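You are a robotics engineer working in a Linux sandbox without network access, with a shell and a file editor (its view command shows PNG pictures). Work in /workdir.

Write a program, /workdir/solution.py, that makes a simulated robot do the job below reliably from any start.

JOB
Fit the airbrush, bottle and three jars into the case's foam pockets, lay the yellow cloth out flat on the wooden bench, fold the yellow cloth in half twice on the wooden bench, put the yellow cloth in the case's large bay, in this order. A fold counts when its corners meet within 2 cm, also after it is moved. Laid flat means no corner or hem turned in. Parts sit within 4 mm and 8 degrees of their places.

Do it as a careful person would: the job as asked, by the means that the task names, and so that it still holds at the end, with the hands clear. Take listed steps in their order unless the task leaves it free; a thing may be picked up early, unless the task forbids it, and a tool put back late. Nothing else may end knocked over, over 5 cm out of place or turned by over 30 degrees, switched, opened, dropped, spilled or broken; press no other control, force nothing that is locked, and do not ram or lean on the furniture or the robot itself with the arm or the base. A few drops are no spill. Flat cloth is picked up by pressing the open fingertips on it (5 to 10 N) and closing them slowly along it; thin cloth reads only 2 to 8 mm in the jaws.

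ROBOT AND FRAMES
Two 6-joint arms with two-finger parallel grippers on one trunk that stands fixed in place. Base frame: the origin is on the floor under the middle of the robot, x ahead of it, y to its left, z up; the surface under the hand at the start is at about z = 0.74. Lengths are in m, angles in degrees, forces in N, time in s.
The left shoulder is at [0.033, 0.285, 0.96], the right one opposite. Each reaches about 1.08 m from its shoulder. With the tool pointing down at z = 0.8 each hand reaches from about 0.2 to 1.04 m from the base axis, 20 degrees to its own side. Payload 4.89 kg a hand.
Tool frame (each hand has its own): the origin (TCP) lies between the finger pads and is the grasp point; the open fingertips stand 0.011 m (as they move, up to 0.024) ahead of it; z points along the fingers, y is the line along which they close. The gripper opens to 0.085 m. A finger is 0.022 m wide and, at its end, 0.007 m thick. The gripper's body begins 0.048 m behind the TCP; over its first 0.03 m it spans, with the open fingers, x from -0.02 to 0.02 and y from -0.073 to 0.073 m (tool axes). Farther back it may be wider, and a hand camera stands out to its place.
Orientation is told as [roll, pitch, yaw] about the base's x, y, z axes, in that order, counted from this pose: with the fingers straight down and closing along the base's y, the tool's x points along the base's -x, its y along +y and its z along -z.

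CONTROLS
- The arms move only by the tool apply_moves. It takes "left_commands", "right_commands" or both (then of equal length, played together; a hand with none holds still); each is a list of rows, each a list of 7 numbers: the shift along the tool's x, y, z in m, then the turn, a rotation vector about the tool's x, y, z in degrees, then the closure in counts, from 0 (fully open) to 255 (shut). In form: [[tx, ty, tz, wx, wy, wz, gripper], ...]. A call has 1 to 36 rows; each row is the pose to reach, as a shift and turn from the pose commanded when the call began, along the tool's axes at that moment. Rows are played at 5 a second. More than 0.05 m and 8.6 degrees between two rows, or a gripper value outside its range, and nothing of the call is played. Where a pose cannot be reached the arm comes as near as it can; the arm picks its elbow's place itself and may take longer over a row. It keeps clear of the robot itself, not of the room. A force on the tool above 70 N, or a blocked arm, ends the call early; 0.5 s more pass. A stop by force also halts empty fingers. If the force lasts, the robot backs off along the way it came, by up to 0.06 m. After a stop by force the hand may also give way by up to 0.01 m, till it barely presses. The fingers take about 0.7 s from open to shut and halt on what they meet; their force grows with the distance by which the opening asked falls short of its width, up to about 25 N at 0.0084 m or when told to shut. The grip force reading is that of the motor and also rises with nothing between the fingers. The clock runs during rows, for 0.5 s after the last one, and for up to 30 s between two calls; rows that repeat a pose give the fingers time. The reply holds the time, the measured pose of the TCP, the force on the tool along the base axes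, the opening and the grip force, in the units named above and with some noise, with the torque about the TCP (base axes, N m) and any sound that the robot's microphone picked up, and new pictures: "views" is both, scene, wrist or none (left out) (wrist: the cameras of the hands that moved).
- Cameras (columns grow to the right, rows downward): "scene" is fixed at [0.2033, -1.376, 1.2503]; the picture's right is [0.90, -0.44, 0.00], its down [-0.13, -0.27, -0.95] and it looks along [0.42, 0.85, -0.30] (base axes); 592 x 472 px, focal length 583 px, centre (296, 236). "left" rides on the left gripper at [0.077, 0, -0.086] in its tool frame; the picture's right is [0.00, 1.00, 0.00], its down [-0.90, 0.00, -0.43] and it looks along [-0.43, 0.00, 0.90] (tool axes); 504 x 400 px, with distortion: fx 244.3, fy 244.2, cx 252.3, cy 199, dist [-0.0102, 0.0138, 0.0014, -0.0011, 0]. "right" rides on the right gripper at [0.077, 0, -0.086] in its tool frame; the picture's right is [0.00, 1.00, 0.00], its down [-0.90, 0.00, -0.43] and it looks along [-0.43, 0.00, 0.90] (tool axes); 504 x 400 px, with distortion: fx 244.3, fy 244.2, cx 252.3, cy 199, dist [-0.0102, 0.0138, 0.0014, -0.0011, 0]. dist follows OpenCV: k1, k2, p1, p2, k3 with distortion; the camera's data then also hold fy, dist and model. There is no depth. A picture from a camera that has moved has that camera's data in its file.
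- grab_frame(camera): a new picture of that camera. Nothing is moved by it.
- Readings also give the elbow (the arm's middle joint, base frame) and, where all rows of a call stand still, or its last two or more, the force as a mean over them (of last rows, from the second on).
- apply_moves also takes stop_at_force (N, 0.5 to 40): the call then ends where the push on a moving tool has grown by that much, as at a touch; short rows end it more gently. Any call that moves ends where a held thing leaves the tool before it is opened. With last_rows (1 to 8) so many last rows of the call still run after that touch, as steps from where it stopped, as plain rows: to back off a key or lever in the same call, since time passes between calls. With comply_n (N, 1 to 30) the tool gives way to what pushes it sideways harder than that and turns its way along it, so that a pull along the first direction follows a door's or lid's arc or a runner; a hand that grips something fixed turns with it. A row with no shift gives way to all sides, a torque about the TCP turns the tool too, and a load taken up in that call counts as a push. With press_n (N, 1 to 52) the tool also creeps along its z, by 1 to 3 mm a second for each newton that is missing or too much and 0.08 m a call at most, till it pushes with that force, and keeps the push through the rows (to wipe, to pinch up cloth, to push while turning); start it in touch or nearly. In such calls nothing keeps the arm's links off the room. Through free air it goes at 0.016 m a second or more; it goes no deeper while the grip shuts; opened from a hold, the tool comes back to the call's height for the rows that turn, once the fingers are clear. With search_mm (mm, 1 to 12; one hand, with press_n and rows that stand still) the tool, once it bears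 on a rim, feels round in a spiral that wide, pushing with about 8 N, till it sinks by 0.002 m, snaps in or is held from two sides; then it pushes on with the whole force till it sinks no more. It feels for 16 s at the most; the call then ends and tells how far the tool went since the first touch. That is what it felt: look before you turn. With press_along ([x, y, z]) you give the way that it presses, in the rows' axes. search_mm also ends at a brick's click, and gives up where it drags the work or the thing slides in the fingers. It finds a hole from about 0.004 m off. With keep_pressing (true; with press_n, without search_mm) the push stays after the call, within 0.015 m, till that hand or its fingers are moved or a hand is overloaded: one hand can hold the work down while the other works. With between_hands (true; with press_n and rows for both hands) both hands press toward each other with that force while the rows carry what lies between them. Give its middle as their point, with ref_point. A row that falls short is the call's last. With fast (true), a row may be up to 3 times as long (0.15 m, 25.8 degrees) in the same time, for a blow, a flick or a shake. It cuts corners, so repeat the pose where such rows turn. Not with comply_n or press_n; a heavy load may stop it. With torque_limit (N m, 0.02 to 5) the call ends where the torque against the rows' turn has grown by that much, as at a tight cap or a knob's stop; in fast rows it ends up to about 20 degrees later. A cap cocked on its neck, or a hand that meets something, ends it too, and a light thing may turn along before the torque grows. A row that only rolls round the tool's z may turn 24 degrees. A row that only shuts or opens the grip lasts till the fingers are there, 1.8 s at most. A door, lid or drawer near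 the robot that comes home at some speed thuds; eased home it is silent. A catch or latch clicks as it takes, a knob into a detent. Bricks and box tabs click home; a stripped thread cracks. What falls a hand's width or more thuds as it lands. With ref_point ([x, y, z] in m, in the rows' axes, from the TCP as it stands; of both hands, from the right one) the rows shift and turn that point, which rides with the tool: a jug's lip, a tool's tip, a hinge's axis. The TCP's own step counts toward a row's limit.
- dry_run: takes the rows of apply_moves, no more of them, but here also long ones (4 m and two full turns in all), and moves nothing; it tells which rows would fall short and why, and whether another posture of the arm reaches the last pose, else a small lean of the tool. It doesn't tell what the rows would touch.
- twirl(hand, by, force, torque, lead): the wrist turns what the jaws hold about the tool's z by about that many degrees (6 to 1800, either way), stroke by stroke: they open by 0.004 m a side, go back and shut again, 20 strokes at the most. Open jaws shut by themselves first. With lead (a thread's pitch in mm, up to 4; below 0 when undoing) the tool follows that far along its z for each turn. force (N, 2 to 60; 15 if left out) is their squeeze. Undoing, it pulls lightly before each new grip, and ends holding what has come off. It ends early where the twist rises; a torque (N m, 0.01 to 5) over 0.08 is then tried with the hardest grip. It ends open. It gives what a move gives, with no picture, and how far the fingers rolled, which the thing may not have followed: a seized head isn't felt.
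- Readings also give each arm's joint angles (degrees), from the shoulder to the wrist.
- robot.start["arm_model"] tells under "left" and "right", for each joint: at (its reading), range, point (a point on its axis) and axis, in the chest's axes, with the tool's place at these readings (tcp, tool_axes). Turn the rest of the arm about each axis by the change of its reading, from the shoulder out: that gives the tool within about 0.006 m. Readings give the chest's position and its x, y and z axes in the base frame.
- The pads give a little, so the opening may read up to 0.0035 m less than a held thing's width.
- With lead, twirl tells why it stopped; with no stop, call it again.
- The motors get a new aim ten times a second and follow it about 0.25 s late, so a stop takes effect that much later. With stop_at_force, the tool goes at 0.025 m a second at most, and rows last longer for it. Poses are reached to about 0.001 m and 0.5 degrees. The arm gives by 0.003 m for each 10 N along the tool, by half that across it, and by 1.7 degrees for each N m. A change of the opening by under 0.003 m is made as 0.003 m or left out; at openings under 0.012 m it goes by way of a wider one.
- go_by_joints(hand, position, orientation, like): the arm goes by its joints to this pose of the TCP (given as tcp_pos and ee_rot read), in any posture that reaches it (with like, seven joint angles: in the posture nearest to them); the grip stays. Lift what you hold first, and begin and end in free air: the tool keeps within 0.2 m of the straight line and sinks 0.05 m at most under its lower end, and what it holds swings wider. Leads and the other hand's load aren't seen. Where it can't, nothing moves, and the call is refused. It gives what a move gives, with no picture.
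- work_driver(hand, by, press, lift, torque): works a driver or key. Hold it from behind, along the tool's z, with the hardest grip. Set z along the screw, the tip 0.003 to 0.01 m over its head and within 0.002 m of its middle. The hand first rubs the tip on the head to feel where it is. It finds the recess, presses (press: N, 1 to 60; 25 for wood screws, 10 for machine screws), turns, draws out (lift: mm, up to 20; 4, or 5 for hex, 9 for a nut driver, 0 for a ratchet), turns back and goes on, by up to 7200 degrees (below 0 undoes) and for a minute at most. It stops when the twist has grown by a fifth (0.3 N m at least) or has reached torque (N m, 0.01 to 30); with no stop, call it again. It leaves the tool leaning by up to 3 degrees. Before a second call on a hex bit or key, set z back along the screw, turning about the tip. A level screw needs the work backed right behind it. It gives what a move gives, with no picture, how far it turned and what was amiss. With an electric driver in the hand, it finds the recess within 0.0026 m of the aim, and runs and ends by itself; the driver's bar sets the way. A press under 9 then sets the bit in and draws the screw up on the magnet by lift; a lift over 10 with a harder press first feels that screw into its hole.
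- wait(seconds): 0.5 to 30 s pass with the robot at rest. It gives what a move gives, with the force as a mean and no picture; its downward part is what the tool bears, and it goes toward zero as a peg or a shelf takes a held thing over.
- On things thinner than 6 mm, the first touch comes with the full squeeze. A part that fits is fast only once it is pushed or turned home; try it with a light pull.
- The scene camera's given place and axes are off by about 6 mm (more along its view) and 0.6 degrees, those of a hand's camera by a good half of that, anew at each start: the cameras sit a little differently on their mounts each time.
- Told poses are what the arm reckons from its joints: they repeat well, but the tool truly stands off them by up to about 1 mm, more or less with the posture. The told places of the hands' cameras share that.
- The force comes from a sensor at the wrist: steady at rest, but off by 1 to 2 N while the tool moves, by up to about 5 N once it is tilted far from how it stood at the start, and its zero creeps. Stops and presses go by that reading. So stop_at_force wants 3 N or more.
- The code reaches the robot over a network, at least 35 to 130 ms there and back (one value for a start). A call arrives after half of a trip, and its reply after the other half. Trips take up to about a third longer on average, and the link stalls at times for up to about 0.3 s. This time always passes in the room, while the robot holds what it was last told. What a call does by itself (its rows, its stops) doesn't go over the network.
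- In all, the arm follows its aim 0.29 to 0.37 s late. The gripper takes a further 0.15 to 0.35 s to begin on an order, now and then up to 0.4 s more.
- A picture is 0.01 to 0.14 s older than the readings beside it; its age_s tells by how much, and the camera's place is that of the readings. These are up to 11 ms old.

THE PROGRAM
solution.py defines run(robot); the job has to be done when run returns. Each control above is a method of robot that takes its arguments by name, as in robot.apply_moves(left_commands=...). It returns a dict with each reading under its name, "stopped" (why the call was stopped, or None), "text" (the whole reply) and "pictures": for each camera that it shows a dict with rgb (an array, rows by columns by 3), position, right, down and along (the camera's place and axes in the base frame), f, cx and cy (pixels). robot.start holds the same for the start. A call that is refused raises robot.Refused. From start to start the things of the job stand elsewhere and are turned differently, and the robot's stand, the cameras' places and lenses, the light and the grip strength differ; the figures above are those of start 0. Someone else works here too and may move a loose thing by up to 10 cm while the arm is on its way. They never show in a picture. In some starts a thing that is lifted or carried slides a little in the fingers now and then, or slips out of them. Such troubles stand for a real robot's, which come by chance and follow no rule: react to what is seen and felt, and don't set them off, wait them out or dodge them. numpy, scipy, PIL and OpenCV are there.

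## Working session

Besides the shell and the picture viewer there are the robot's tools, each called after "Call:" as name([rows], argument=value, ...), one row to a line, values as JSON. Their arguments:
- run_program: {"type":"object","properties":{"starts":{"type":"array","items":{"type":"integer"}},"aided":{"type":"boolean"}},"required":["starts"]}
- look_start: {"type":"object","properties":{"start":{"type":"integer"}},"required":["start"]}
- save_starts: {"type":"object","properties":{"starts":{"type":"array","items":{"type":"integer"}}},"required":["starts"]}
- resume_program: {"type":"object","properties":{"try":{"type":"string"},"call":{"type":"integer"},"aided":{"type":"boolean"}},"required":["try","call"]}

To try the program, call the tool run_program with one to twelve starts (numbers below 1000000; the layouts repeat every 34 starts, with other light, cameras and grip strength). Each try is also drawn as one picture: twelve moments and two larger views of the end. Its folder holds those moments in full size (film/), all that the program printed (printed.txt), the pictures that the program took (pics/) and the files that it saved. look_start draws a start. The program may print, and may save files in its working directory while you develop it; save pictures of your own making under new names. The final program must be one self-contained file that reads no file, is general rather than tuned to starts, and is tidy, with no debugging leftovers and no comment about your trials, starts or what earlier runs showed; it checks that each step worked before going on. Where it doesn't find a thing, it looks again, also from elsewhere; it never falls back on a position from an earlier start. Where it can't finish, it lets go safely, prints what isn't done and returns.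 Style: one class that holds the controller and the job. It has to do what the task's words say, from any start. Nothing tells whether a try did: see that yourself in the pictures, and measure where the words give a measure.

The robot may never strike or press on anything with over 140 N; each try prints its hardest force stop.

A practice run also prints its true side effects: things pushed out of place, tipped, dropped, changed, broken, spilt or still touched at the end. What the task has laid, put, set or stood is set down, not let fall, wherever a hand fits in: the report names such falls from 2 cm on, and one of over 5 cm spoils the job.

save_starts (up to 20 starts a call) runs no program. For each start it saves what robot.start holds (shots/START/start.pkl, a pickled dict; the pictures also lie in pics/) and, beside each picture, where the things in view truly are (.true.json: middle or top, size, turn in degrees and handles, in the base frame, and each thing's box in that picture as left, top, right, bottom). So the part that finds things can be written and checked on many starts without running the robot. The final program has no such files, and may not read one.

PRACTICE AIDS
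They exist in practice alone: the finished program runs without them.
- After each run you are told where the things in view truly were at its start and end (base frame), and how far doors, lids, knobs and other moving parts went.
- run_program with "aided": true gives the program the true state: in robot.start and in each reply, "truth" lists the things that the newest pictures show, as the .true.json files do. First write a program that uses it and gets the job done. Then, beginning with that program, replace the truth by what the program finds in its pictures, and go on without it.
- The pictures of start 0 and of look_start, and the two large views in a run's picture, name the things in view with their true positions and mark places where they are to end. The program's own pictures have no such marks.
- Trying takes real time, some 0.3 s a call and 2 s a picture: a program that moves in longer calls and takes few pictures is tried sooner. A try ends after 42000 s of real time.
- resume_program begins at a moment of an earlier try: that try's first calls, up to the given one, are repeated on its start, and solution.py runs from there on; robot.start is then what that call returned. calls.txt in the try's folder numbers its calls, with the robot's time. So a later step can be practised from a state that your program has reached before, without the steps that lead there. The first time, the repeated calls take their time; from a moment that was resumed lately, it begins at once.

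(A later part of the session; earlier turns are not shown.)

```bash
cd /workdir; cat src/40_look.py src/60_space.py src/70_air.py src/75_lay.py
```

```text
    # ------------------------------------------------------------------ looking

    def look(self, camera):
        """A new view, with the camera's place corrected and the robot marked as hiding what is behind it."""
        self.rest()
        view = remounted(as_view(self.robot.grab_frame(camera=camera)["pictures"][camera]), self.mount[camera])
        round_one = np.vstack([RING[::3], 0.7 * (RING[::3] + UP), 0.7 * (RING[::3] - UP), UP, -UP])
        for hand in HANDS:
            p, R = self.pose(hand)
            hide(view, [p + body @ R.T for body in gripper_bodies(self.opening(hand))])
            balls = self.outline(hand, p, R, margin=-2.0)
            if hand != camera and balls is not None:
                hide(view, [ball[:3] + 1.15 * ball[3] * round_one for ball in balls[:-3]])
        return add_colours(view, self.wood[camera]) if camera in self.wood else view

    def sweep(self, stops, height):
        """Views from both hands' cameras; each stop gives how far ahead they stand and how far to the side each does."""
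        self.rise(HANDS)
        views = []
        for x, *sides in stops:
            self.travel({hand: (np.array([x, min(y, self.bench.left - 0.16), self.top + height]), tool()) for hand, y in zip(HANDS, sides)},
                        brisk=True, opening=FULL_OPENING)
            views += [self.look(hand) for hand in HANDS]
        return views

    def calibrate(self):
        """Finds how the hands' cameras sit on their mounts, and how they show the wood."""
        told = [in_tool_axes(as_view(self.robot.start["pictures"][hand]), self.pose(hand)) for hand in HANDS]
        views = self.sweep(SURVEY_STOPS[:0:-1], SURVEY_HEIGHT)
        for k, hand in enumerate(HANDS):
            self.mount[hand] = mount_error([told[k]] + [Record(**{**vars(told[k]), "rgb": view.rgb}) for view in views[k::2]])[0]
            self.wood[hand] = wood_colour(views[k::2], self.top)
        self.wood["scene"] = wood_colour([self.look("scene")], self.top)

    def survey(self):
        """Maps the bench and the larger things on it; gives the views."""
        views = self.sweep(SURVEY_STOPS, SURVEY_HEIGHT)
        self.bench = find_bench(views, self.top)
        grid = self.bench.grid
        wood = np.nan_to_num(from_above(views, lambda view: tinted(view, "wood"), self.top, grid)) > 0.55
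        self.bench.bare = MAP_STEP * ndimage.distance_transform_edt(np.pad(closed(wood, 1), 1))[1:-1, 1:-1]
        self.heap = find_heap(views, yellow, self.top, 0.075, grid)
        found = {"board": find_board(views, self.top, grid),
                 "shirt": find_heap(views, lambda view: tinted(view, "teal"), self.top, 0.07, grid)}
        self.boxes.update({name: box for name, box in found.items() if box})
        guess = spot_case(views, self.top, grid)
        if guess is not None:
            self.note_case(views, guess, (6, 4, 2, 2))
        return views

    def note_case(self, views, guess, *tries):
        """Measures the case's place, given a guess; False where the views don't show it there."""
        (x, y, yaw), share = max((fit_case(views, self.top, guess, reaches) for reaches in tries), key=lambda fit: fit[1])
        if share > CASE_SHARE:
            self.case = np.array([x, y, self.top]), turn(UP, yaw)
            self.boxes["case"] = box_at((x, y), yaw, CASE_SIZE, self.top + CASE_SIZE[2])
        return share > CASE_SHARE

    def check_case(self, views, covering=()):
        """Measures the case anew in close views, leaving out what parts cover."""
        views = [Record(**{**vars(view), "seen": view.seen.copy()}) for view in views]
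        for view in views:
            hide(view, [body for part in [*covering, *self.packed_parts()] for body in part_bodies(part)])
        return self.note_case(views, [*self.case[0][:2], heading(self.case[1][:, 0])], (3, 2, 2), (6, 3, 2), (12, 6, 3, 2))

    def over(self, point, height):
        """The hand that looks at a point best, and two poses for it: the camera over the point, and aslant of it."""
        best = None
        for lean, hand, yaw in itertools.product((0, 14, 26), HANDS, range(-180, 180, 30)):
            frame = at_height(point, self.top), turn(np.cross(UP, [0.3, 0, 0] - at_height(point, 0)), lean)
            poses = [placed(frame, ((height - self.top + 0.001 * lean) * UP + ahead * toward(yaw), tool(yaw=yaw))) for ahead in (0.06, -0.04)]
            gap = min(min(self.room(hand, *pose), self.apart({hand: pose, OTHER[hand]: self.park(OTHER[hand])})) for pose in poses)
            merit = (min(gap, 0.015) - 3e-4 * lean - 0.004 * norm(point - self.arms[hand].base)
                     - 1e-5 * degrees_between(poses[0][1][:, 0], self.pose(hand)[1][:, 0]))
            if best is None or merit > best[0]:
                best = (merit, gap, hand, poses)
        if best[1] < 0:
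            raise Trouble("a place is out of the cameras' reach")
        return best[2:]

    def close_up(self, point, height):
        hand, poses = self.over(point, height)
        self.come(hand, poses[0], FULL_OPENING)
        views = [self.look(hand)]
        self.move({hand: poses[1:]}, speed=0.12)
        return views + [self.look(hand)]

    # ------------------------------------------------------------------ room on the bench

    def free(self, points, lowest=0.0, edge=True):
        """Level distance of points from the bench's ends and from all that stands higher than so much on it."""
        x, y = points[..., 0], points[..., 1]
        gaps = [self.bench.far - x, self.bench.left - y, y - self.bench.right] + [x - self.bench.near] * edge
        return np.min(gaps + [outside(box, points) for box in self.boxes.values() if box.top > self.top + lowest], axis=0)

    def bench_grid(self, step):
        x, y = np.mgrid[max(self.bench.near, 0.3):1.0:step, -0.45:0.55:step]
        return np.column_stack([x.ravel(), y.ravel(), np.full(x.size, self.top)])

    def within_reach(self, hand, points, nearest=0.33, farthest=0.88):
        span = np.linalg.norm((points - self.arms[hand].base)[..., :2], axis=-1)
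        return (span > nearest) & (span < farthest)

    # ------------------------------------------------------------------ the cloth in the air

    def side_poses(self, hand, point, pitches):
        """Headings and axes in which a hand may come at a hanging point, the easiest first."""
        ahead = heading(point - self.arms[hand].base)
        inward = -np.sign(self.arms[hand].base[1])
        for swing, pitch in itertools.product((0, 15, -15, 30, -30, 45, 60), pitches):
            course = ahead + inward * swing
            yield toward(course), tool(0, pitch, course)

    def station(self, holder):
        """A place high over free bench to hang the cloth, and a pose from which the other hand sees it there."""
        hand = OTHER[holder]
        grid = self.bench_grid(0.02)
        grid = grid[self.within_reach(holder, grid, 0.36, 0.70) & self.within_reach(hand, grid, 0.55, 0.9)]
        merit = np.minimum(self.free(grid, 0.02), 0.14) - 0.15 * np.abs(grid[:, 1])
        for spot in grid[np.argsort(-merit)]:
            place = spot + HANG_HEIGHT * UP
            if self.room(holder, place, tool(), margin=3.0) < 0:
                continue
            for course, R in self.side_poses(hand, place, (-62, -52)):
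                p = spot + 0.22 * UP - 0.29 * course - R @ CAMERA_PLACE
                if self.room(hand, p, R) > 0.025:
                    return place, (p, R)
        raise Trouble("there is no room to hang the cloth up")

    def hanging_length(self, holder):
        """How far the cloth hangs below the holder, roughly."""
        p, view = self.pose(holder)[0], self.look("scene")
        across = unit(np.cross(UP, p - view.origin))
        drops = np.arange(0.03, 0.47, 0.005)
        sheet = p - drops[:, None, None] * UP + np.arange(-0.13, 0.13, 0.003)[:, None] * across
        seen = (sample(yellow(view), project(view, sheet)) > 0.5).any(axis=1)
        return float(drops[seen].max()) if seen.sum() > 8 else 0.0

    def hanging_shape(self, holder, length):
        """Spins the hanging cloth before the other hand's camera; gives its lower end as points in the holder's axes."""
        step = 0.003
        grid = np.mgrid[-0.135:0.135:step, -0.135:0.135:step, length - 0.11:length + 0.05:step].reshape(3, -1).T
        way = -np.sign(self.posture(holder, *self.pose(holder)).joints[5] * self.arms[holder].sign[5]) or 1.0
        for k in range(4):
            if k:
                self.go(holder, R=self.pose(holder)[1] @ turn(UP, 45 * way), turn_speed=42)
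            p, R = self.pose(holder)
            view = self.look(OTHER[holder])
            possible = grown(yellow(view), 1) | ~view.seen
            grid = grid[sample(possible, project(view, p + grid @ R.T)) > 0.5]
        return grid

    @staticmethod
    def hold_on(shape, rise):
        """Where to take the hanging shape (holder's axes, z downward), so far above its lowest tip.

        Gives the grasp point and the level direction from which to come."""
        length = np.sort(shape[:, 2])[-3]
        tip = shape[shape[:, 2] > length - 0.006].mean(axis=0)
        end = shape[(shape[:, 2] > length - rise - 0.012) & (np.linalg.norm(shape - tip, axis=1) < 0.03 + 1.6 * rise)]
        band = end[end[:, 2] < length - rise + 0.012]
        best = None
        for course in range(0, 360, 10):
            frame = np.column_stack([toward(course), toward(course + 90), UP])
            back, side, _ = (band @ frame).T
            depth = max((tip @ frame)[0] - 0.002, back.max() - 0.03) if rise < 0.03 else back.max() - 0.014
            point = frame @ [depth, np.median(side[back > depth - 0.02]), length - rise]
            behind, beside, down = ((shape - point) @ frame).T
            level = down > -0.014 - 0.36 * np.maximum(behind, -0.02)
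            touched = level & (behind > -0.024) & (np.abs(beside) > 0.03) & (np.abs(beside) < 0.06)
            palm = (behind > 0.04) & (down > -0.03 - 0.36 * behind) & (np.abs(beside) < 0.07)
            cost = 0.5 * (touched.sum() + palm.sum()) + 10000 * side.std()
            if best is None or cost < best[0]:
                best = (cost, point, toward(course))
        return best[1:]

    def take_in_air(self, holder, point, outward):
        """The free hand takes the hanging cloth at a point given in the holder's axes."""
        hand = OTHER[holder]
        p, R = self.pose(holder)
        best = None
        for order, (course, axes) in enumerate(self.side_poses(hand, p, (-70, -60))):
            spun = tool(yaw=heading(course) + 180 - heading(TOOL_DOWN @ outward))
            for height in (0.14, 0.12, 0.17):
                place = at_height(p, self.top + height + point[2])
                target = place + spun @ point
                before = target - 0.085 * course
                gap = min(self.room(holder, place, spun, margin=2.0), self.room(hand, target, axes), self.room(hand, before, axes))
                score = min(gap, 0.025) - 1e-4 * order
                if best is None or score > best[0]:
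                    best = (score, place, spun, target, before, axes)
        _, place, spun, target, before, axes = best
        self.closure[hand] = self.counts(0.08)
        self.move({holder: [(place, spun)], hand: [(before - 0.02 * axes[:, 2], axes)]}, turn_speed=42)
        self.move({hand: [(before, axes), (target, axes)]}, speed=0.12)
        self.jaws([hand], 0.0, rows=2)
        return self.opening(hand) > HOLDS_CLOTH

    def level_hands(self, low, goals):
        """Swings the hand that holds the lower end up round the other one, till both are at their goals."""
        high = OTHER[low]
        start = {hand: self.pose(hand) for hand in HANDS}
        first, last = start[low][0] - start[high][0], goals[low][0] - goals[high][0]
        ways = {hand: self.between(hand, start[hand], goals[hand])[0] for hand in HANDS}
        targets = {hand: [] for hand in HANDS}
        for t in (0.25, 0.5, 0.75, 1.0):
            p, R = ways[high](t)
            line = unit(unit(first) * np.cos(t * np.pi / 2) + unit(last) * np.sin(t * np.pi / 2))
            targets[high].append((p, R))
            targets[low].append((p + line * (norm(first) + t * (norm(last) - norm(first)) - 0.02 * np.sin(t * np.pi)),
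                                 ways[low](t)[1]))
        return self.move(targets, speed=0.2, turn_speed=42)

    def abreast(self, middle, span, course=90.0):
        """Both hands pointing down, the left one at the course from the right one, their cameras outward."""
        return {hand: (middle + side * span / 2 * toward(course), tool(yaw=course - 90 - 90 * side))
                for hand, side in zip(HANDS, (1, -1))}

    def span(self):
        return norm(self.pose("left")[0] - self.pose("right")[0])

    def stretch(self, rows=12):
        """Draws the cloth taut between the hands, gently."""
        p, R = self.pose("left")
        away = R.T @ unit(p - self.pose("right")[0])
        self.play({"left": [(p, R)] * rows}, press_n=3, press_along=[float(v) for v in away])
        return self.span()

    # ------------------------------------------------------------------ pinching and laying

    def pinch(self, grips, opening, press=8, drift=None):
        """Pinches the lying cloth. While its jaws close, a hand drifts by so much, to let one finger stand still."""
        for hand in grips:
            self.closure[hand] = self.counts(opening)
        goals = {hand: self.park(hand) for hand in HANDS}
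        goals.update({hand: (p + 0.06 * UP, R) for hand, (p, R) in grips.items()})
        self.travel(goals, brisk=True)
        self.move({hand: [(p + 0.008 * UP, R)] for hand, (p, R) in grips.items()}, speed=0.07)
        share = [0.0] * 4 + list(np.linspace(0, 1, 9)[1:]) + [1.0] * 2
        rows = {hand: [(self.pose(hand)[0] + t * (drift[hand] if drift else 0), self.pose(hand)[1]) for t in share]
                for hand in grips}
        self.play(rows, {hand: [round(self.closure[hand] + t * (255 - self.closure[hand])) for t in share] for hand in grips},
                  press_n=press)
        self.shift(list(grips), 0.025 * UP, speed=0.06)
        return all(self.opening(hand) > HOLDS_CLOTH for hand in grips)

    def unpinch(self, outward, opening, pull=0.01, press=5):
        """Sets the pinched pleats down and draws them flat, opening the jaws with the fingertips on the cloth."""
        self.move({hand: [(at_height(self.pose(hand)[0] - 0.012 * way, self.top + FINGER_REACH + 0.004), self.pose(hand)[1])]
                   for hand, way in outward.items()}, speed=0.04)
        share = [0.0] * 3 + list(np.linspace(0, 1, 8)[1:]) + [1.0]
        rows = {hand: [(self.pose(hand)[0] + t * (opening / 2 + 0.012 + pull) * way, self.pose(hand)[1]) for t in share]
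                for hand, way in outward.items()}
        self.play(rows, {hand: [self.counts(t * opening) for t in share] for hand in outward}, press_n=press)
        self.shift(list(outward), 0.07 * UP, speed=0.12)

    def grip_choices(self, places):
        """Poses for hands that close along given directions at given places, the roomiest first."""
        found = []
        for flips in itertools.product((-90, 90), repeat=len(places)):
            grips = {hand: (at_height(p, self.top + FINGER_REACH), tool(yaw=heading(closing) + flip))
                     for (hand, (p, closing)), flip in zip(places.items(), flips)}
            gap = min(self.apart({**{hand: self.park(hand) for hand in HANDS}, **grips}),
                      *(self.room(hand, *grips[hand], margin=2.5) for hand in grips))
            if gap > 0.004:
                roll = sum(max(abs(self.posture(hand, *grips[hand]).joints[5]) - 100, 0) for hand in grips)
                found.append((min(self.apart(grips), 0.1) * (len(grips) - 1) - 0.001 * roll, grips))
        return [grips for _, grips in sorted(found, key=lambda entry: -entry[0])]

    @staticmethod
    def in_frame(poses, out):
        """Poses as seen from their middle, looking in the direction out."""
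        frame, middle = turn(UP, out), np.mean([p for p, _ in poses.values()], axis=0)
        return {hand: (frame.T @ (p - middle) * [1, 1, 0], frame.T @ R) for hand, (p, R) in poses.items()}

    def drag_way(self, hold, end, out, depth, slide=0.08, height=0.045, tilt=0.0):
        """Waypoints that lay down cloth hanging so deep under the fingers, trailing as they move in the direction out."""
        frame, touch = turn(UP, out), depth + FINGER_REACH
        steps = [(-depth - slide, touch + 0.03, 0), (-depth - slide + 0.005, touch + 0.012, 0), (-depth, touch - 0.02, 0),
                 (-0.02, height + 0.008, tilt), (0.0, height, tilt)]
        return {hand: [(at_height(end + frame @ (p + [x, 0, 0]), self.top + z), frame @ turn([0, 1, 0], lean) @ R)
                       for x, z, lean in steps] for hand, (p, R) in hold.items()}

    def plan_lay(self, grips, facing, outline, depth, final, **way):
        """Finds where to lay what the hands hold. The outline is seen from their middle, looking as they will drag."""
        grid, hold = self.bench_grid(0.015), self.in_frame(grips, facing)
        found = []
        for out in range(-180, 180, 10):
            frame, ends = turn(UP, out), grid
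            if abs(wrap(out - facing)) > 120 or (len(hold) == 2 and unit(frame @ (hold["left"][0] - hold["right"][0]))[1] < -0.01):
                continue
            for hand, (p, _) in hold.items():
                ends = ends[self.within_reach(hand, ends + frame @ p, 0.33, 0.9)
                            & self.within_reach(hand, ends + frame @ (p - [depth + 0.08, 0, 0]), 0.3, 0.85)]
            if len(ends):
                lying = ends[:, None] + outline @ frame.T
                gap = np.minimum(self.free(lying, 0.0 if final else 0.02).min(axis=1),
                                 self.free(lying - 0.07 * toward(out), 0.02, edge=False).min(axis=1) + 0.02)
                merit = np.minimum(gap, 0.045) + 0.1 * np.minimum(self.free(lying).min(axis=1), 0.08)
                merit -= 0.01 * abs(np.sin(np.radians(out))) + 0.03 * np.linalg.norm(lying.mean(axis=1)[:, :2] - [0.62, 0], axis=1)
                found += [(merit[k], gap[k], ends[k], out) for k in np.argsort(-merit)[:12]]
        for _, gap, end, out in sorted(found, key=lambda entry: -entry[0])[:100]:
            points = self.drag_way(hold, end, out, depth, **way)
            if self.leeway({hand: [(grips[hand][0] + 0.05 * UP, grips[hand][1])] + points[hand] for hand in hold}) > 0.008:
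                return Record(hold=hold, points=points, end=end, out=out, gap=gap)
        return None

    def carry_to(self, goals):
        """Carries the cloth between both hands to their goals, turning the pair as one."""
        start = {hand: self.pose(hand) for hand in HANDS}
        middles = [(poses["left"][0] + poses["right"][0]) / 2 for poses in (start, goals)]
        lines = [poses["left"][0] - poses["right"][0] for poses in (start, goals)]
        swing = wrap(heading(lines[1]) - heading(lines[0]))
        targets = {hand: [] for hand in HANDS}
        for t in np.linspace(0, 1, 2 + int(abs(swing) / 15))[1:]:
            line = toward(heading(lines[0]) + t * swing) * (norm(lines[0]) + t * (norm(lines[1]) - norm(lines[0])))
            for hand, side in zip(HANDS, (0.5, -0.5)):
                targets[hand].append((middles[0] + t * (middles[1] - middles[0]) + side * line,
                                      turn(UP, (t - 1) * swing) @ goals[hand][1]))
        return self.move(targets, speed=0.18)

    def drag(self, points):
        return (self.move({hand: way[1:-1] for hand, way in points.items()}, speed=0.12)
                and self.move({hand: way[-1:] for hand, way in points.items()}, speed=0.06))
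```

```bash
cd /workdir; cat src/50_pack.py
```

```text
    # ------------------------------------------------------------------ packing the parts

    def place_of(self, index):
        """A part as it would sit in one of the pockets."""
        kind, place = PLACES[index]
        p, R = placed(self.case, (place, np.eye(3)))
        return Record(kind=kind, p=p, R=R)

    def packed_parts(self):
        return [self.place_of(index) for index in self.packed]

    def stands_empty(self, index, views):
        """Whether a pocket's orange floor shows."""
        place = self.place_of(index)
        floor = at_height(place.p, self.top + POCKET_FLOOR) + (np.linspace(-0.05, 0.05, 21)[:, None] * place.R[:, 0] if index == 0 else 0.007 * RING)
        shares = [sample(tinted(view, "orange") * view.seen, project(view, floor)).mean() for view in views]
        return max(shares) > 0.35

    def sits(self, part, index):
        """Whether a part is where one of the pockets would hold it."""
        place, axis = self.place_of(index), 0 if part.kind is AIRBRUSH else 2
        off = middle_of(part) - middle_of(place)
        return (part.kind is place.kind and norm(off[:2]) < 0.0045 and -0.008 < off[2] < 0.006
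                and degrees_between(part.R[:, axis], place.R[:, axis]) < 7)

    def misfit(self, index, views):
        """The part that lies on a pocket without sitting in it; or None."""
        place = self.place_of(index)
        if place.kind is AIRBRUSH:
            starts = [(place.p + 0.007 * UP, place.R @ turn(toward(way), 9)) for way in range(0, 360, 90)]
            fits = [refine_part(AIRBRUSH, views, *start) for start in [(place.p, place.R)] + starts]
            part = max(fits, key=lambda fit: fit.score + 0.04 * (fit is fits[0]))
            if part.score > 0.55:
                return None if self.sits(part, index) else self.grounded(part, views)
        near = lambda p: outside(part_box(place), p) < 0.04
        return next((part for part in self.loose_parts(views, near) if outside(part_box(part), place.p) < 0.015), None)

    def loose_parts(self, views, wanted):
        """The parts that the views show outside the pockets."""
        on_bench = lambda p: self.bench.near < p[0] < self.bench.far and self.bench.right < p[1] < self.bench.left + 0.02
        found = distinct([part for kind in KINDS for part in find_parts(kind, views, self.top, lambda p: on_bench(p) and wanted(p))])
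        doubtful = lambda part: part.score < 0.7 and any(outside(part_box(other), middle_of(part)) < 0.008 for other in self.packed_parts())
        return [self.grounded(part, views) for part in found
                if not doubtful(part) and not any(self.sits(part, index) for index in range(len(PLACES)))]

    def ground(self, points, margin=0.0):
        """The height of what things rest on at the points."""
        under = [box for name, box in self.boxes.items() if name == "board"] + case_boxes(self.case)[:2]
        return np.max([np.where(outside(box, points) < margin, box.top, self.top) for box in under], axis=0)

    def grounded(self, part, views):
        """A part as it was found, put on what it rests on where it is about there; steady if it lies true on that."""
        kind, p, R = part.kind, part.p, part.R
        flat = kind is AIRBRUSH or lying(part)
        feet = p + np.array([[-0.04, 0, 0], [0.02, 0, 0]]) @ R.T if kind is AIRBRUSH else middle_of(part)[None]
        ground, tilt = self.ground(feet).max(), degrees_between(R[:, 2], UP)
        over = middle_of(part)[2] - ground - (kind.radius if flat else kind.length / 2)
        steady = min(tilt, abs(tilt - 90)) < (20 if kind is AIRBRUSH else 8) and over < 0.005
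        if steady:
            R = turn(UP, heading(R[:, 2])) @ turn([0, 1, 0], 90) if lying(part) else turn(UP, heading(R[:, 0]))
            p = middle_of(part) - over * UP - (kind is not AIRBRUSH) * kind.length / 2 * R[:, 2]
        return Record(kind=kind, p=p, R=R, score=part.score, views=views, steady=steady and self.ground(feet, -0.004).min() == ground)

    def search_parts(self, round_number):
        """Looks for the loose parts all over the bench; later rounds also look from nearer by and into the case."""
        views = self.survey()
        if self.case is None:
            raise Trouble("the case isn't to be seen")
        self.packed = {index for index in range(len(PLACES)) if not self.stands_empty(index, views)}
        if round_number:
            shift = 0.04 * (round_number % 3 - 1)
            views = self.sweep([(x + shift, left, left - 0.5) for x, left in itertools.product((0.36, 0.5, 0.64, 0.78), (0.5, 0.25))], 0.22)
        self.parts = self.loose_parts(views, lambda p: round_number > 0 or outside(self.boxes["case"], p) > 0)

    def inspect(self, point):
        """Looks closely at a place and notes the parts round it; gives those."""
        top = max([box.top for box in map(part_box, self.parts) if outside(box, point) < 0.02], default=self.top)
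        views = self.close_up(point, max(top + 0.065, self.top + 0.13))
        found = self.loose_parts(views, lambda p: norm((p - point)[:2]) < 0.13)
        self.parts = distinct(found + [part for part in self.parts if norm((middle_of(part) - point)[:2]) > 0.05])
        return [part for part in found if any(part is kept for kept in self.parts)]

    def obstacles(self, but):
        """Boxes for all that fingers must keep off, but for one part."""
        parts = [part for part in self.parts if part is not but] + self.packed_parts()
        at_home = but.kind is AIRBRUSH and norm((but.p - self.place_of(0).p)[:2]) < 0.008
        return ([box for name, box in self.boxes.items() if name == "board"] + [part_box(part) for part in parts],
                [] if at_home else case_boxes(self.case))

    def hand_room(self, hand, pose, opening, boxes):
        """Clearance of an arm and its fingers; height over a thing counts fourfold."""
        gap = min(self.room(hand, *pose), self.apart({hand: pose, OTHER[hand]: self.park(OTHER[hand])}))
        points = pose[0] + finger_points(opening) @ pose[1].T
        return min(gap, 4 * (points[:, 2].min() - self.top),
                   *(np.maximum(outside(box, points), 4 * (points[:, 2] - box.top)).min() for box in boxes))

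    def bare(self, points):
        """How far points are from anything but bare wood."""
        return sample(self.bench.bare, ((np.asarray(points) - self.bench.grid[0, 0])[..., 1::-1]) / MAP_STEP)

    def grips_on(self, part):
        """Ways to take a part, the best first: the hand, its pose, the part's pose with it, and the fingers' slant to the part."""
        kind, axis = part.kind, part.R[:, 2]
        if kind is AIRBRUSH:
            choices = [(part.R, 0, behind, flip, 0) for behind in (0.0048, 0.0025) for flip in (0, 180)]
        elif lying(part):
            R = turn(UP, heading(axis)) @ turn([0, 1, 0], degrees_between(axis, UP))
            choices = [(R @ turn(UP, roll), slant, kind.radius * share, flip, min(abs(slant - 45), 25) + 2 * abs(roll))
                       for slant, share, flip, roll in itertools.product((45, 35, 55, 65, 90, 110), (0.5, 0.2), (0, 180), (0, 18, -18))]
        else:
            R = turn(np.cross(UP, axis), degrees_between(axis, UP)) if axis[2] < 0.99 else np.eye(3)
            choices = [(R @ turn(UP, yaw), 0, 0.0, 0, 0) for yaw in range(0, 360, 15)]
            choices += [(R @ turn(UP, yaw), 25, 0.002, flip, 60) for yaw in range(0, 360, 30) for flip in (0, 180)]
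        boxes, found = sum(self.obstacles(part), []), []
        for hand, (R, slant, behind, flip, cost) in itertools.product(HANDS, choices):
            axes = R @ turn([0, 1, 0], -slant) @ tool(yaw=flip)
            grip = backed((part.p + part.R @ kind.grip_at, axes), finger_reach(2 * kind.radius) - behind)
            if self.room(hand, *grip) < -0.004:
                continue
            gap = min(self.hand_room(hand, backed(grip, back), 2 * kind.radius + 0.016, boxes) for back in (0, 0.035, 0.07))
            if gap > -0.004:
                roll = abs(self.posture(hand, *grip).joints[5])
                merit = min(gap, 0.009) + 0.6 * behind - 1e-4 * cost - 1e-5 * roll
                found.append((merit, Record(hand=hand, pose=grip, held=relative(grip, (part.p, R)), slant=slant, gap=gap)))
        found = [grip for _, grip in sorted(found, key=lambda entry: -entry[0])]
        return [grip for grip in found if grip.gap > 0.003] or found

    @staticmethod
    def tool_for(held, pose):
        """The tool's pose that puts what it holds at a pose."""
        R = pose[1] @ held[1].T
        return pose[0] - R @ held[0], R

    def carry_way(self, kind, start, end):
        """Waypoints that carry a part just clear of what lies between two poses."""
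        line = np.linspace(start[0], end[0], 20)
        boxes = [*self.boxes.values(), *([self.heap] if self.heap else []), *map(part_box, self.parts + self.packed_parts())]
        tops = [box.top for box in boxes if outside(box, line).min() < max(0.07, 0.7 * kind.length) and outside(box, start[0]) > -0.1]
        height = max(max(tops, default=self.top) + 0.015 + kind.hang, start[0][2] + 0.025, end[0][2] + 0.04)
        return [(at_height(p, height), R) for p, R in (start, end)]

    def can_carry(self, kind, hand, start, end):
        way = [start] + self.carry_way(kind, start, end)
        legs = self.between(hand, way[1], way[2])[0]
        rows = {hand: [legs(t) for t in np.linspace(0, 1, 12)], OTHER[hand]: [self.park(OTHER[hand])] * 12}
        return self.leeway(rows) > 0.004

    def pocket_for(self, part, grips):
        """A grip and an empty pocket that the part can go to straight away, with its turn there; or None."""
        kind = part.kind
        if lying(part) or not part.steady:
            return None
        yaws = (0,) if kind is AIRBRUSH else (0, 180, 20, -20, 160, -160)
        for grip, index, yaw in itertools.product(grips, range(len(PLACES)), yaws):
            if PLACES[index][0] is kind and index not in self.packed and not grip.slant:
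                place = self.place_of(index)
                end = self.tool_for(grip.held, (place.p, place.R @ turn(UP, yaw)))
                if (self.hand_room(grip.hand, end, 2 * kind.radius + 0.012, self.obstacles(part)[0]) > 0.004
                        and self.room(grip.hand, *lifted(end, 0.12), margin=6.0) > 0.01 and self.can_carry(kind, grip.hand, grip.pose, end)):
                    return grip, index, yaw
        return None

    def spot_for(self, part, grips):
        """A grip, and the part's pose on bare wood that both hands reach: standing if it can be stood. Or None."""
        kind, grid = part.kind, self.bench_grid(0.02)
        grid = grid[self.within_reach("left", grid, 0.36, 0.86) & self.within_reach("right", grid, 0.36, 0.86)]
        boxes = sum(self.obstacles(part), [])
        for grip in [grip for grip in grips if grip.slant < 90][:5] + [grip for grip in grips if grip.slant >= 90][:5]:
            goals = []
            for yaw in range(0, 360, 30):
                R = turn(UP, yaw) @ turn([0, 1, 0], 90 * (grip.slant >= 90))
                height = kind.radius if kind is AIRBRUSH or grip.slant >= 90 else 0.0
                ends = np.array([-0.065, 0, 0.065])[:, None] * R[:, 0] if kind is AIRBRUSH else np.array([0, kind.length])[:, None] * R[:, 2]
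                under = grid[:, None] + np.vstack([ends, -0.06 * (R @ grip.held[1].T)[:, 2]])
                gap = np.min([self.bare(under) + 0.02 * (np.arange(len(ends) + 1) == len(ends))] + [outside(box, under) for box in boxes], axis=(0, 2))
                merit = np.minimum(gap, 0.075) - 0.03 * np.linalg.norm(grid[:, :2] - [0.55, 0], axis=1) - 0.02 * R[0, 2]
                goals += [(merit[k], (grid[k] + height * UP, R)) for k in np.argsort(-merit)[:24:2] if gap[k] > kind.radius + 0.012]
            for _, goal in sorted(goals, key=lambda entry: -entry[0])[:80]:
                end = self.tool_for(grip.held, goal)
                if (min(self.hand_room(grip.hand, backed(end, back), 2 * kind.radius + 0.016, boxes) for back in (0, 0.05)) > 0.008
                        and self.can_carry(kind, grip.hand, grip.pose, end)):
                    return grip, goal
        return None

    def take(self, part, grip):
        """Closes the jaws on a part, if it is still where it was."""
        kind, hand = part.kind, grip.hand
        self.come(hand, backed(grip.pose, 0.07), 2 * kind.radius + 0.016 + np.clip(2 * grip.gap - 0.012, 0, 0.008))
        view = add_marks(self.look(hand))
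        seen = refine_part(kind, part.views + [view], part.p, part.R)
        if part_scores(kind, [view], seen.p[None], seen.R)[0] < 0.3:
            raise Trouble(f"the {kind.name} has moved")
        p = grip.pose[0] + (middle_of(seen) - middle_of(part)) * [1, 1, 0]
        if not self.go(hand, p, speed=0.025, stop_at_force=6) and norm(self.pose(hand)[0] - p) > 0.004:
            self.move({hand: [backed(self.pose(hand), 0.06)]}, speed=0.06)
            raise Trouble(f"the fingers met something on the way to the {kind.name}")
        self.jaws([hand], 0.0, rows=3)
        self.jaws([hand], 0.0)
        if not self.holds(hand, kind):
            self.let_go(hand, kind)
            raise Trouble(f"the jaws missed the {kind.name}")

    def holds(self, hand, kind):
        return -0.007 < self.opening(hand) - 2 * kind.radius < 0.004

    def let_go(self, hand, kind):
        self.jaws([hand], max(self.opening(hand), 2 * kind.radius) + 0.013, rows=3)
        self.rest()
        self.move({hand: [backed(self.pose(hand), 0.065)]}, speed=0.08)

    def bring(self, hand, kind, end):
        """Carries a held part till the tool is over a pose, and looks."""
        if not self.move({hand: self.carry_way(kind, self.pose(hand), end)}, speed=0.15, turn_speed=36) or not self.holds(hand, kind):
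            raise Trouble(f"the {kind.name} was lost on the way")
        return self.look(hand)

    def lower(self, hand, end):
        """Lowers the tool toward a pose, feeling its way over the last stretch; gives how far short it stopped."""
        if self.move({hand: [(at_height(end[0], self.pose(hand)[0][2]), end[1]), lifted(end, 0.022)]}, speed=0.06, turn_speed=20):
            self.move({hand: [lifted(end, -0.006)]}, speed=0.01, stop_at_force=5)
        return self.pose(hand)[0][2] - end[0][2]

    def set_down(self, part, grip, goal):
        """Sets a held part down on bare wood; False where something is in the way there."""
        end = self.tool_for(grip.held, goal)
        view = self.bring(grip.hand, part.kind, end)
        held = Record(kind=part.kind, p=goal[0] + self.pose(grip.hand)[0] - end[0], R=goal[1])
        hide(view, [body + way for body in part_bodies(held) for way in (0.008 * RING[::6] - 0.005 * UP)])
        pixels = project(view, at_height(goal[0], self.top) + (part.kind.radius + 0.008) * RING)
        seen = sample(view.seen, pixels) > 0.99
        if (sample(tinted(view, "wood") ** 0.3, pixels)[seen] < 0.3).sum() > 4:
            return False
        if self.lower(grip.hand, end) > 0.015:
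            return False
        self.let_go(grip.hand, part.kind)
        self.parts.append(Record(kind=part.kind, p=goal[0], R=goal[1], score=1.0))
        return True

    def fit_in(self, part, grip, index, yaw):
        """Puts a held part into a pocket; False where it doesn't go in."""
        hand, kind = grip.hand, part.kind
        end = lambda: self.tool_for(grip.held, (self.place_of(index).p, self.case[1] @ turn(UP, yaw)))
        for _ in range(2):
            view = self.bring(hand, kind, end())
            p, R = placed(self.pose(hand), grip.held)
            if not self.check_case([view], [Record(kind=kind, p=p, R=R)]):
                return False
            short = self.lower(hand, end())
            if 0.003 < short < 0.02 and self.holds(hand, kind):
                self.play({hand: [self.pose(hand)] * 3}, press_n=8, search_mm=4)
            if self.pose(hand)[0][2] - end()[0][2] < 0.005 or not self.holds(hand, kind):
                self.let_go(hand, kind)
                return True
        return False

    def check_pockets(self, indices):
        """Looks whether some pockets hold their parts as they should, and takes out a part that sits badly."""
        places = [self.place_of(index) for index in indices]
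        views = [add_marks(view) for view in self.close_up(np.mean([place.p for place in places], axis=0), self.top + CLEAR_HEIGHT)]
        if not self.check_case(views):
            raise Trouble("the case has moved")
        self.packed -= {index for index in indices if self.stands_empty(index, views)}
        for index in self.packed & set(indices):
            part = self.misfit(index, views)
            if part:
                self.packed.discard(index)
                self.advance(part)
                return False
        return self.packed.issuperset(indices)

    def advance(self, part):
        """Takes a part one step on: into its pocket, or else to where it is better to be had. False if it is hemmed in."""
        grips = self.grips_on(part)
        plan = self.pocket_for(part, grips) or self.spot_for(part, grips)
        if not plan:
            return False
        grip, into_pocket = plan[0], len(plan) == 3
        self.take(part, grip)
        self.parts = [other for other in self.parts if other is not part]
        origin = self.pose(grip.hand)
        if not (self.fit_in if into_pocket else self.set_down)(part, *plan):
            self.bring(grip.hand, part.kind, origin)
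            self.lower(grip.hand, origin)
            self.let_go(grip.hand, part.kind)
            raise Trouble(f"the {part.kind.name} couldn't be put where it was to go")
        if into_pocket:
            self.packed.add(plan[1])
            self.check_pockets([plan[1]])
        return True

    def pack(self):
        """Fits all parts into their pockets."""
        searches, put_off, stale = 0, [], True
        for _ in range(PACK_STEPS):
            missing = [kind for index, (kind, _) in enumerate(PLACES) if index not in self.packed]
            due = [part for kind in missing for part in sorted(self.parts, key=lambda part: -part.score) if part.kind is kind]
            try:
                if stale or (missing and not due):
                    if searches > 4:
                        break
                    searches, stale = searches + 1, False
                    self.search_parts(searches - 1)
                elif not missing:
                    if self.check_pockets(range(len(PLACES))):
                        return
                else:
                    part = min(due, key=lambda part: sum(norm(middle_of(part) - p) < 0.03 for p in put_off) - (part.score == 1))
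                    put_off.append(middle_of(part))
                    found = [new for new in self.inspect(put_off[-1]) if new.kind is part.kind and norm((middle_of(new) - put_off[-1])[:2]) < 0.05]
                    if found and self.advance(found[0]):
                        searches, put_off = 0, []
                    stale = not found and part.score > 0.6
            except Trouble as trouble:
                print("trying again:", trouble)
                stale = True
        raise Trouble("not every part is in its pocket")
```

```bash
cd /workdir; cat src/dev.py exp/common.py exp/c5.py exp/p1.py; cat tools/build.py tools/ed.py tools/show.sh
```

```text
import pickle, time, sys, os, json
LOG = open('dev.txt', 'w', buffering=1)
_print = print
def say(*a): _print(*a, file=LOG)
def print(*a, **k): say('PRINT', *a); _print(*a, **k)
np.set_printoptions(precision=4, suppress=True, linewidth=200)
mm = lambda v: np.round(1000 * np.asarray(v, float), 1)
class Tap:
    def __init__(s, robot, job): s.r, s.j, s.start, s.Refused, s.n = robot, job, robot.start, robot.Refused, 0; s.spent = {}
    def __getattr__(s, name):
        f = getattr(s.r, name)
        def g(**k):
            s.n += 1; t = time.time()
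            if t - s.j.t0 > s.j.limit: raise SystemError('real time is up')
            out = f(**k); s.spent[name] = s.spent.get(name, 0) + time.time() - t
            if name == 'grab_frame': s.j.frame = out
            return out
        return g
class Dev(Job):
    def __init__(s, robot):
        s.log = []; s.t0 = time.time(); s.limit = 1800
        super().__init__(Tap(robot, s))
        s.T = robot.start.get('truth')
    def look(s, camera, tag=''):
        v = super().look(camera)
        s.T = s.frame.get('truth', s.T)
        v.index = len(s.log); tag = tag or ' '.join(sys._getframe(k).f_code.co_name for k in (1, 2, 3) if sys._getframe(k).f_code.co_name[0] != '<')
        tag = tag.replace('look ', '')
        s.log.append(dict(cam=camera, tag=tag, pic=s.frame['pictures'][camera], truth=s.frame.get('truth'), mount=s.mount[camera], wood=s.wood.get(camera), call=s.robot.n,
                          reading={k: x for k, x in s.reading.items() if k not in ('pictures', 'text', 'arm_model', 'truth')}))
        say('  look', v.index, camera, tag, 'call', s.robot.n)
        return v
    def play(s, poses, closures=None, **o):
        lee = s.leeway(poses)
        ok = super().play(poses, closures, **o)
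        r = s.reading
        say('   [%d %.0f/%.0f]' % (s.robot.n, r['clock'], time.time() - s.t0), ' | '.join(f"{h[0]} {r[h+'_tcp_pos']} {r[h+'_ee_rot']} w={r[h+'_gripper_width']} F={r[h+'_ft_force']}" for h in poses), 'lee %.3f' % lee, (r['stopped'] or '')[:70],
              *[l[:200] for l in r['text'].split('\n') if 'out of reach' in l or 'sound' in l or 'heard' in l or 'search' in l])
        return ok
    def true(s, name):
        return [o for o in (s.T or []) if o['name'] == name]
    def versus(s, part):
        T = s.true({'jar': 'mixing jar', 'bottle': 'cleaner bottle', 'airbrush': 'airbrush'}[part.kind.name]); m = middle_of(part)
        txt = f'{part.kind.name} {getattr(part,"score",0):.2f} at {m.round(3)} tilt {degrees_between(part.R[:,2],UP):.0f}'
        if T:
            o = min(T, key=lambda o: norm(m - o['centre'])); txt += f' err {mm(m - o["centre"])} true tilt {o["tilt"]}'
        return txt
    def inspect(s, point):
        f = super().inspect(point); say('INSPECT', point.round(3), [s.versus(p) for p in f]); return f
    def search_parts(s, n):
        super().search_parts(n); say('SEARCH', n, [s.versus(p) for p in s.parts])
    def note_case(s, views, guess, *tries):
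        ok = super().note_case(views, guess, *tries); T = s.true('airbrush case')
        say('CASE', ok, *([s.case[0], heading(s.case[1][:, 0])] if ok else []), *([mm(s.case[0][:2] - T[0]['centre'][:2]), round(wrap(heading(s.case[1][:, 0]) - T[0]['yaw']), 1)] if T and ok else [])); return ok
    def take(s, part, grip):
        say('TAKE', s.versus(part), grip.hand, 'slant', grip.slant, 'gap %.3f' % grip.gap); super().take(part, grip); say('TOOK', s.opening(grip.hand))
    def lower(s, hand, pose):
        d = super().lower(hand, pose); say('LOWER', mm(d), s.force(hand)); return d
    def misfit(s, index, views):
        part = super().misfit(index, views); say('SITS', index, part and s.versus(part)); return part
    def stands_empty(s, index, views):
        e = super().stands_empty(index, views)
        if e: say('EMPTY', index)
        return e
    def cloth(s, cam='scene', tag=''):
        s.look(cam, tag); c = s.true('yellow cloth')[0]
        say('CLOTH', tag, {k: c[k] for k in c if k not in ('name', 'box', 'corners')})
        return np.array(c['own_corners'])
    def save(s):
        say('TIME', round(time.time() - s.t0), {k: round(v) for k, v in s.robot.spent.items()}, 'cpu', round(time.process_time()), 'pictures', len(s.log))
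        pickle.dump(s.log, open('log.pkl', 'wb'))


def run(robot):
    j = Dev(robot)
    try:
        experiment(j)
    except Exception as e:
        import traceback; say(traceback.format_exc()); print('ERR', repr(e)[:120])
    finally:
        j.save()

def which_start(j):
    import os
    return int(os.getcwd().split('start')[-1].split('_')[0])
def setup(j):
    T=json.load(open(f'/workdir/shots/{which_start(j)%34}/pics/000_scene.true.json'))['things']
    get=lambda n:[o for o in T if o['name']==n]
    b=get('wooden bench')[0]['top']
    j.bench=Record(near=b[0]-.395,far=b[0]+.395,left=b[1]+.595,right=b[1]-.595)
    for n,top in(('airbrush case',.80),('airbrush board',.748)):
        o=get(n)[0]; j.boxes[n]=box_at(o['centre'],o['yaw'],o['size'],top)
    j.boxes['shirt']=box_at([b[0]+.1,b[1]+.387],0,[.26,.26],.85)
    for k,o in enumerate(get('mixing jar')+get('cleaner bottle')): j.boxes[k]=box_at(o['centre'],0,[.06,.06],.74+2*(o['centre'][2]-.74))
import json
def overhead(j,p,z=1.14,tag=''):
    h='left' if p[1]>-.02 else 'right'
    best=None
    for yaw in (0,heading(p-j.arms[h].base),90,-90,180):
        R=tool(0,0,yaw); q=at_height(p,z)-.085*toward(yaw)-R@CAMERA_PLACE
        if j.room(h,q,R)>.01: break
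    j.travel({h:(q,R),OTHER[h]:j.park(OTHER[h])},brisk=True,opening=.085); return j.cloth(h,tag)
def cloth_mid(j): return np.array(j.true('yellow cloth')[0]['centre'])
def near(j,C,h):
    d=np.linalg.norm(C-j.pose(h)[0],axis=1); return int(d.argmin()),round(float(d.min()),3)
def let_go(j,hands,w=.05,by=None):
    j.jaws(hands,w,rows=2); j.move({h:[(j.pose(h)[0]+(by if by is not None else 0),j.pose(h)[1]),(j.pose(h)[0]+(by if by is not None else 0)+.08*UP,j.pose(h)[1])] for h in hands},speed=.15)
def bite(j):
    mid=cloth_mid(j); overhead(j,mid,tag='heap'); v=add_colours(as_view(j.log[-1]['pic']))
    m=patches(yellow(v),100)[0]; P=on_plane(v,np.argwhere(opened(m,6))[:,::-1],j.top+.02); c=P.mean(0)
    d=np.linalg.norm(P-c,axis=1)+.5*np.minimum(j.free(P),.06); far=P[d.argmax()]; u=unit(far-c); p=far-.025*u
    A='right' if p[1]<.2 else 'left'
    g=j.grip_choices({A:(p,np.cross(UP,u))})[0]; ok=j.pinch(g,.06,6); say('bite',ok,j.opening(A)); j.shift([A],.2*UP)
    return A
def open_in_air(j,rise):
    A=bite(j); side={'left':1,'right':-1}
    for rnd in range(5):
        B=OTHER[A]; place,view=j.station(A)
        j.closure[B]=0; j.move({A:[j.pose(A),(place,j.pose(A)[1])],B:[(j.pose(B)[0]+[0,.05*side[B],0],j.pose(B)[1]),view]})
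        L=j.hanging_length(A)
        if L<.1: say('lost'); A=bite(j); continue
        j.go(A,at_height(place,min(place[2],j.top+.15+L)))
        S=j.hanging_shape(A,L); L2=S[:,2].max(); C=np.array(j.true('yellow cloth')[0]['own_corners'])
        p,R=j.pose(A); say('AIR',rnd,'len',L,round(L2,3),'true low',(C[C[:,2].argmin()]-p)@R,'held',near(j,C,A),j.opening(A))
        done=L2>.37 and rnd>0
        hold=j.hold_on(S,rise if done else .022); ok=j.take_in_air(A,*hold); C=j.cloth(B,'took'); say('AIR hold',hold,ok,j.opening(B),near(j,C,B),(C[near(j,C,B)[0]]-j.pose(B)[0])@j.pose(B)[1])
        if not ok: j.jaws([B],.08); j.go(B,j.pose(B)[0]-.08*j.pose(B)[1][:,2]); continue
        d=j.span(); sp=max(d-.025,.17)
        j.level_hands(B,j.abreast(at_height(place,j.top+.38)+[0,0,0],sp))
        if done: return
        j.jaws([A],.085,rows=2); A=B
def tri_lay(j):
    d=j.stretch(); C=j.cloth('scene','diag'); say('AIR span',d,[near(j,C,h) for h in HANDS],C[:,2].min()-j.pose('left')[0][2])
    u,v=np.mgrid[0:1.01:.2,-1:1.01:.2]; out=np.c_[(.02-.27*u).ravel(),(v*(.24-.19*u)).ravel(),0*u.ravel()]
    g={h:j.pose(h) for h in HANDS}
    pl=max([p for p in (j.plan_lay(g,o,out,.22,False,height=.032) for o in (0,180)) if p],key=lambda p:p.gap); say('tri plan',pl.end,pl.out,pl.gap)
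    j.carry_to({h:w[0] for h,w in pl.points.items()}); j.drag(pl.points); let_go(j,HANDS)
    return pl.end-.08*toward(pl.out)
def square(depth,half=.165):
    u,v=np.mgrid[0:1.01:.125,-1:1.01:.25]; return np.c_[(.33*(1-u)-depth).ravel(),(v*half).ravel(),0*u.ravel()]
def sides(C): return np.array([norm(C[i]-C[(i+1)%4]) for i in range(4)]+[norm(C[0]-C[2]),norm(C[1]-C[3])])
exec(open('/workdir/exp/common.py').read())
def relay(j,C,V,first):
    mid=cloth_mid(j); v=add_colours(as_view(j.log[-1]['pic'])); m=yellow(v)
    A=np.array([toward(x) for x in range(0,360,10)])
    cover=[sample(m,project(v,c+.025*A)).mean() for c in C]
    opts=[]
    for i in range(4):
        for t in(1,-1):
            e=(i,(i+t)%4); a=unit((C[e[1]]-C[e[0]])*[1,1,0]); b=np.cross(UP,a); b*=np.sign(b@(mid-C[e[0]]))
            if a[1]>.2: continue
            opts.append((norm(C[e[0]]-C[e[1]])-.1*(abs(cover[e[0]]-.25)+abs(cover[e[1]]-.25))*first-.05*a[1],e,a,b))
    w=(.045,.045,.05)[V]; depth=(.27,.285,.30)[V]; pl=None
    for _,e,a,b in sorted(opts,key=lambda o:-o[0]):
        way={'left':(b,unit(a+b),unit(a+b))[V],'right':(b,unit(b-a),unit(b-a))[V]}
        places={h:(C[k]+(.014,.018,-.005)[V]*way[h]+w/2*way[h]+(V==0)*.016*a*sg,way[h]) for h,k,sg in zip(HANDS,e,(1,-1))}
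        for g in j.grip_choices(places)[:2]:
            g2={h:(p+w/2*way[h],R) for h,(p,R) in g.items()}
            pl=j.plan_lay(g2,heading(-b),square(depth),depth,True)
            if pl: break
        if pl and pl.gap>0: break
    if not pl: raise RuntimeError('no pair')
    ok=j.pinch(g,w,8,{h:w/2*way[h] for h in HANDS}); C2=j.cloth('left','pinched'); j.look('right','pinched')
    say('PINCH V',V,e,[j.opening(h) for h in HANDS],[(C2[k]-j.pose(h)[0])@np.column_stack([way[h],np.cross(UP,way[h]),UP]) for h,k in zip(HANDS,e)])
    if not ok:
        j.shift(HANDS,-.02*UP); let_go(j,HANDS); return mid
    j.move({h:[(j.pose(h)[0]+.12*UP+.08*b,j.pose(h)[1]),(at_height(j.pose(h)[0]+.14*b,j.top+depth+.055),j.pose(h)[1])] for h in HANDS},speed=.18)
    d0=j.span(); d=j.stretch(10); C2=j.cloth('scene','stretched'); say('STRETCH',d0,d,C2[:,2]-j.pose('left')[0][2],pl.end,pl.out,pl.gap)
    hold={h:(unit(p)*(d-.002)/2,R) for h,(p,R) in pl.hold.items()}
    pts=j.drag_way(hold,pl.end,pl.out,depth)
    j.carry_to({h:w[0] for h,w in pts.items()}); j.drag(pts); j.cloth('left','dragged')
    Rz=turn(UP,pl.out-heading(-b)); j.unpinch({h:-Rz@way[h] for h in HANDS},w,pull=(.01,.003,.003)[V])
    return pl.end-.13*toward(pl.out)
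def fold(j,places,out,tilt,press,opening):
    g=j.grip_choices(places)[0]; H=list(g); middle=np.mean([p for p,R in g.values()],0)
    ok=j.pinch(g,opening,press); depth=.165-opening/2
    pts=j.drag_way(j.in_frame(g,out),middle+.08*toward(out),out,depth,slide=.06,height=.036 if tilt else .03,tilt=tilt)
    j.move({h:[(at_height(j.pose(h)[0],pts[h][0][0][2]),j.pose(h)[1]),pts[h][0]] for h in H},speed=.12); C=j.cloth('scene','fold hang'); say('FOLD',tilt,[j.opening(h) for h in H],C[:,2]-j.pose(H[0])[0][2],(C-j.pose(H[0])[0])@toward(out))
    j.drag(pts); let_go(j,H,.025 if tilt else .05,by=(.035*toward(out)+.01*UP) if tilt else None)
def experiment(j):
    s=which_start(j); k=s//34; setup(j); open_in_air(j,.022); mid=tri_lay(j)
    for rnd in range(6):
        C=overhead(j,mid,tag='laid'); o=j.true('yellow cloth')[0]['lies_open']; print('open',o,end=' '); mid=cloth_mid(j); say('LAID',o,sides(C),C[:,2]-.74)
        if sides(C)[:4].min()>.305 and o>.93 and rnd>=3: break
        if rnd==5: return
        mid=relay(j,C,(k+rnd)%3,rnd==0)
    tilt=(0,35)[k%2]
    M=(C+np.roll(C,-1,0))/2; i=int(M[:,1].argmax()); l,r=M[i],M[(i+2)%4]; a=unit((l-r)*[1,1,0]); b=np.cross(UP,a); b*=np.sign(b[0])*(1 if mid[0]<.65 else -1)
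    fold(j,{'left':(l-.022*a,b),'right':(r+.022*a,b)},heading(b),tilt,8,.05)
    C=overhead(j,mid,tag='fold1'); F=np.column_stack([a,b,UP]); say('FOLD1',((C-C[0])@F).tolist().__repr__() and ((C-C[0])@F).ravel()); print('fold1',np.sort(sides(C))[:2],end=' '); mid=cloth_mid(j)
    h='left' if mid[1]>0 else 'right'; c=mid+a*((C.mean(0)-mid)@a); a*=(1 if j.free(c+.2*a)>j.free(c-.2*a) else -1)
    fold(j,{h:(c,a)},heading(a),tilt,10,.055)
    C=overhead(j,mid,tag='fold2'); say('FOLD2',((C-C[0])@np.column_stack([a,b,UP])).ravel()); print('fold2',sides(C).max(),end=' '); mid=cloth_mid(j)
    for n in range(2):
        V=(k+n)%3; K=C.mean(0); way=(unit(a+b),a,-a)[V]; w=.06
        p=(K+.02*way,K+.04*b+.02*a,mid+.085*a-.022*a)[V]
        g=j.grip_choices({h:(p,way)})[0]; g={h:(g[h][0]+.004*UP,turn(np.cross(way,UP),5)@g[h][1])}
        j.pinch(g,w,10,{h:w/2*way}); depth=(.18,.115,.115)[V]; out=heading(-way); g={h:j.pose(h)}
        pts=j.drag_way(j.in_frame(g,out),g[h][0],out,depth,slide=.05)
        j.move({h:[(at_height(g[h][0]+depth/2*way,pts[h][0][0][2]),g[h][1]),pts[h][0]]},speed=.12); C=j.cloth('scene','carry'); say('CARRY',V,j.opening(h),C[:,2]-j.pose(h)[0][2],sides(C).max())
        j.drag(pts); j.unpinch({h:-way},w); C=overhead(j,mid,tag='set'); say('SET',((C-C[0])@np.column_stack([a,b,UP])).ravel()); mid=cloth_mid(j)
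        if sides(C).max()>.05: break
def experiment(j):
    j.calibrate(); j.pack(); j.rise(HANDS); print('packed', round(j.reading['clock']))
"""build.py [experiment]: joins src into solution.py"""
import glob,sys
def source(): return ''.join(open(f).read() for f in sorted(glob.glob('/workdir/src/[0-9]*.py')))
if __name__=='__main__':
    s=source()
    if len(sys.argv)>1: s+=open('/workdir/src/dev.py').read()+open(f'/workdir/exp/{sys.argv[1]}.py').read()
    else: s+='\ndef run(robot):\n    Job(robot).run()\n'
    compile(s,'solution.py','exec'); open('/workdir/solution.py','w').write(s)
def sub(f,a,b,n=1):
    f='/workdir/src/'+f if '/' not in f else f
    s=open(f).read(); assert s.count(a)>=1,(f,a); open(f,'w').write(s.replace(a,b,n))
def cut(f,a,b,new):
    f='/workdir/src/'+f if '/' not in f else f
    s=open(f).read(); i=s.index(a); k=s.index(b,i) if b else len(s); open(f,'w').write(s[:i]+new+s[k:])
#!/bin/bash
# show.sh run start "regex" [from] [count]
grep -E "^($3)" /workdir/runs/$1_start$2/dev.txt | sed -E 's/array//g; s/np.float64//g; s/([0-9]\.[0-9]{4})[0-9]+/\1/g; s/ +/ /g; s/\[ /[/g; s/([^0-9])0\./\1./g; s/\. / /g; s/\.\]/]/g' | tail -n +${4:-1} | head -${5:-60} | cut -c1-${W:-170}
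```

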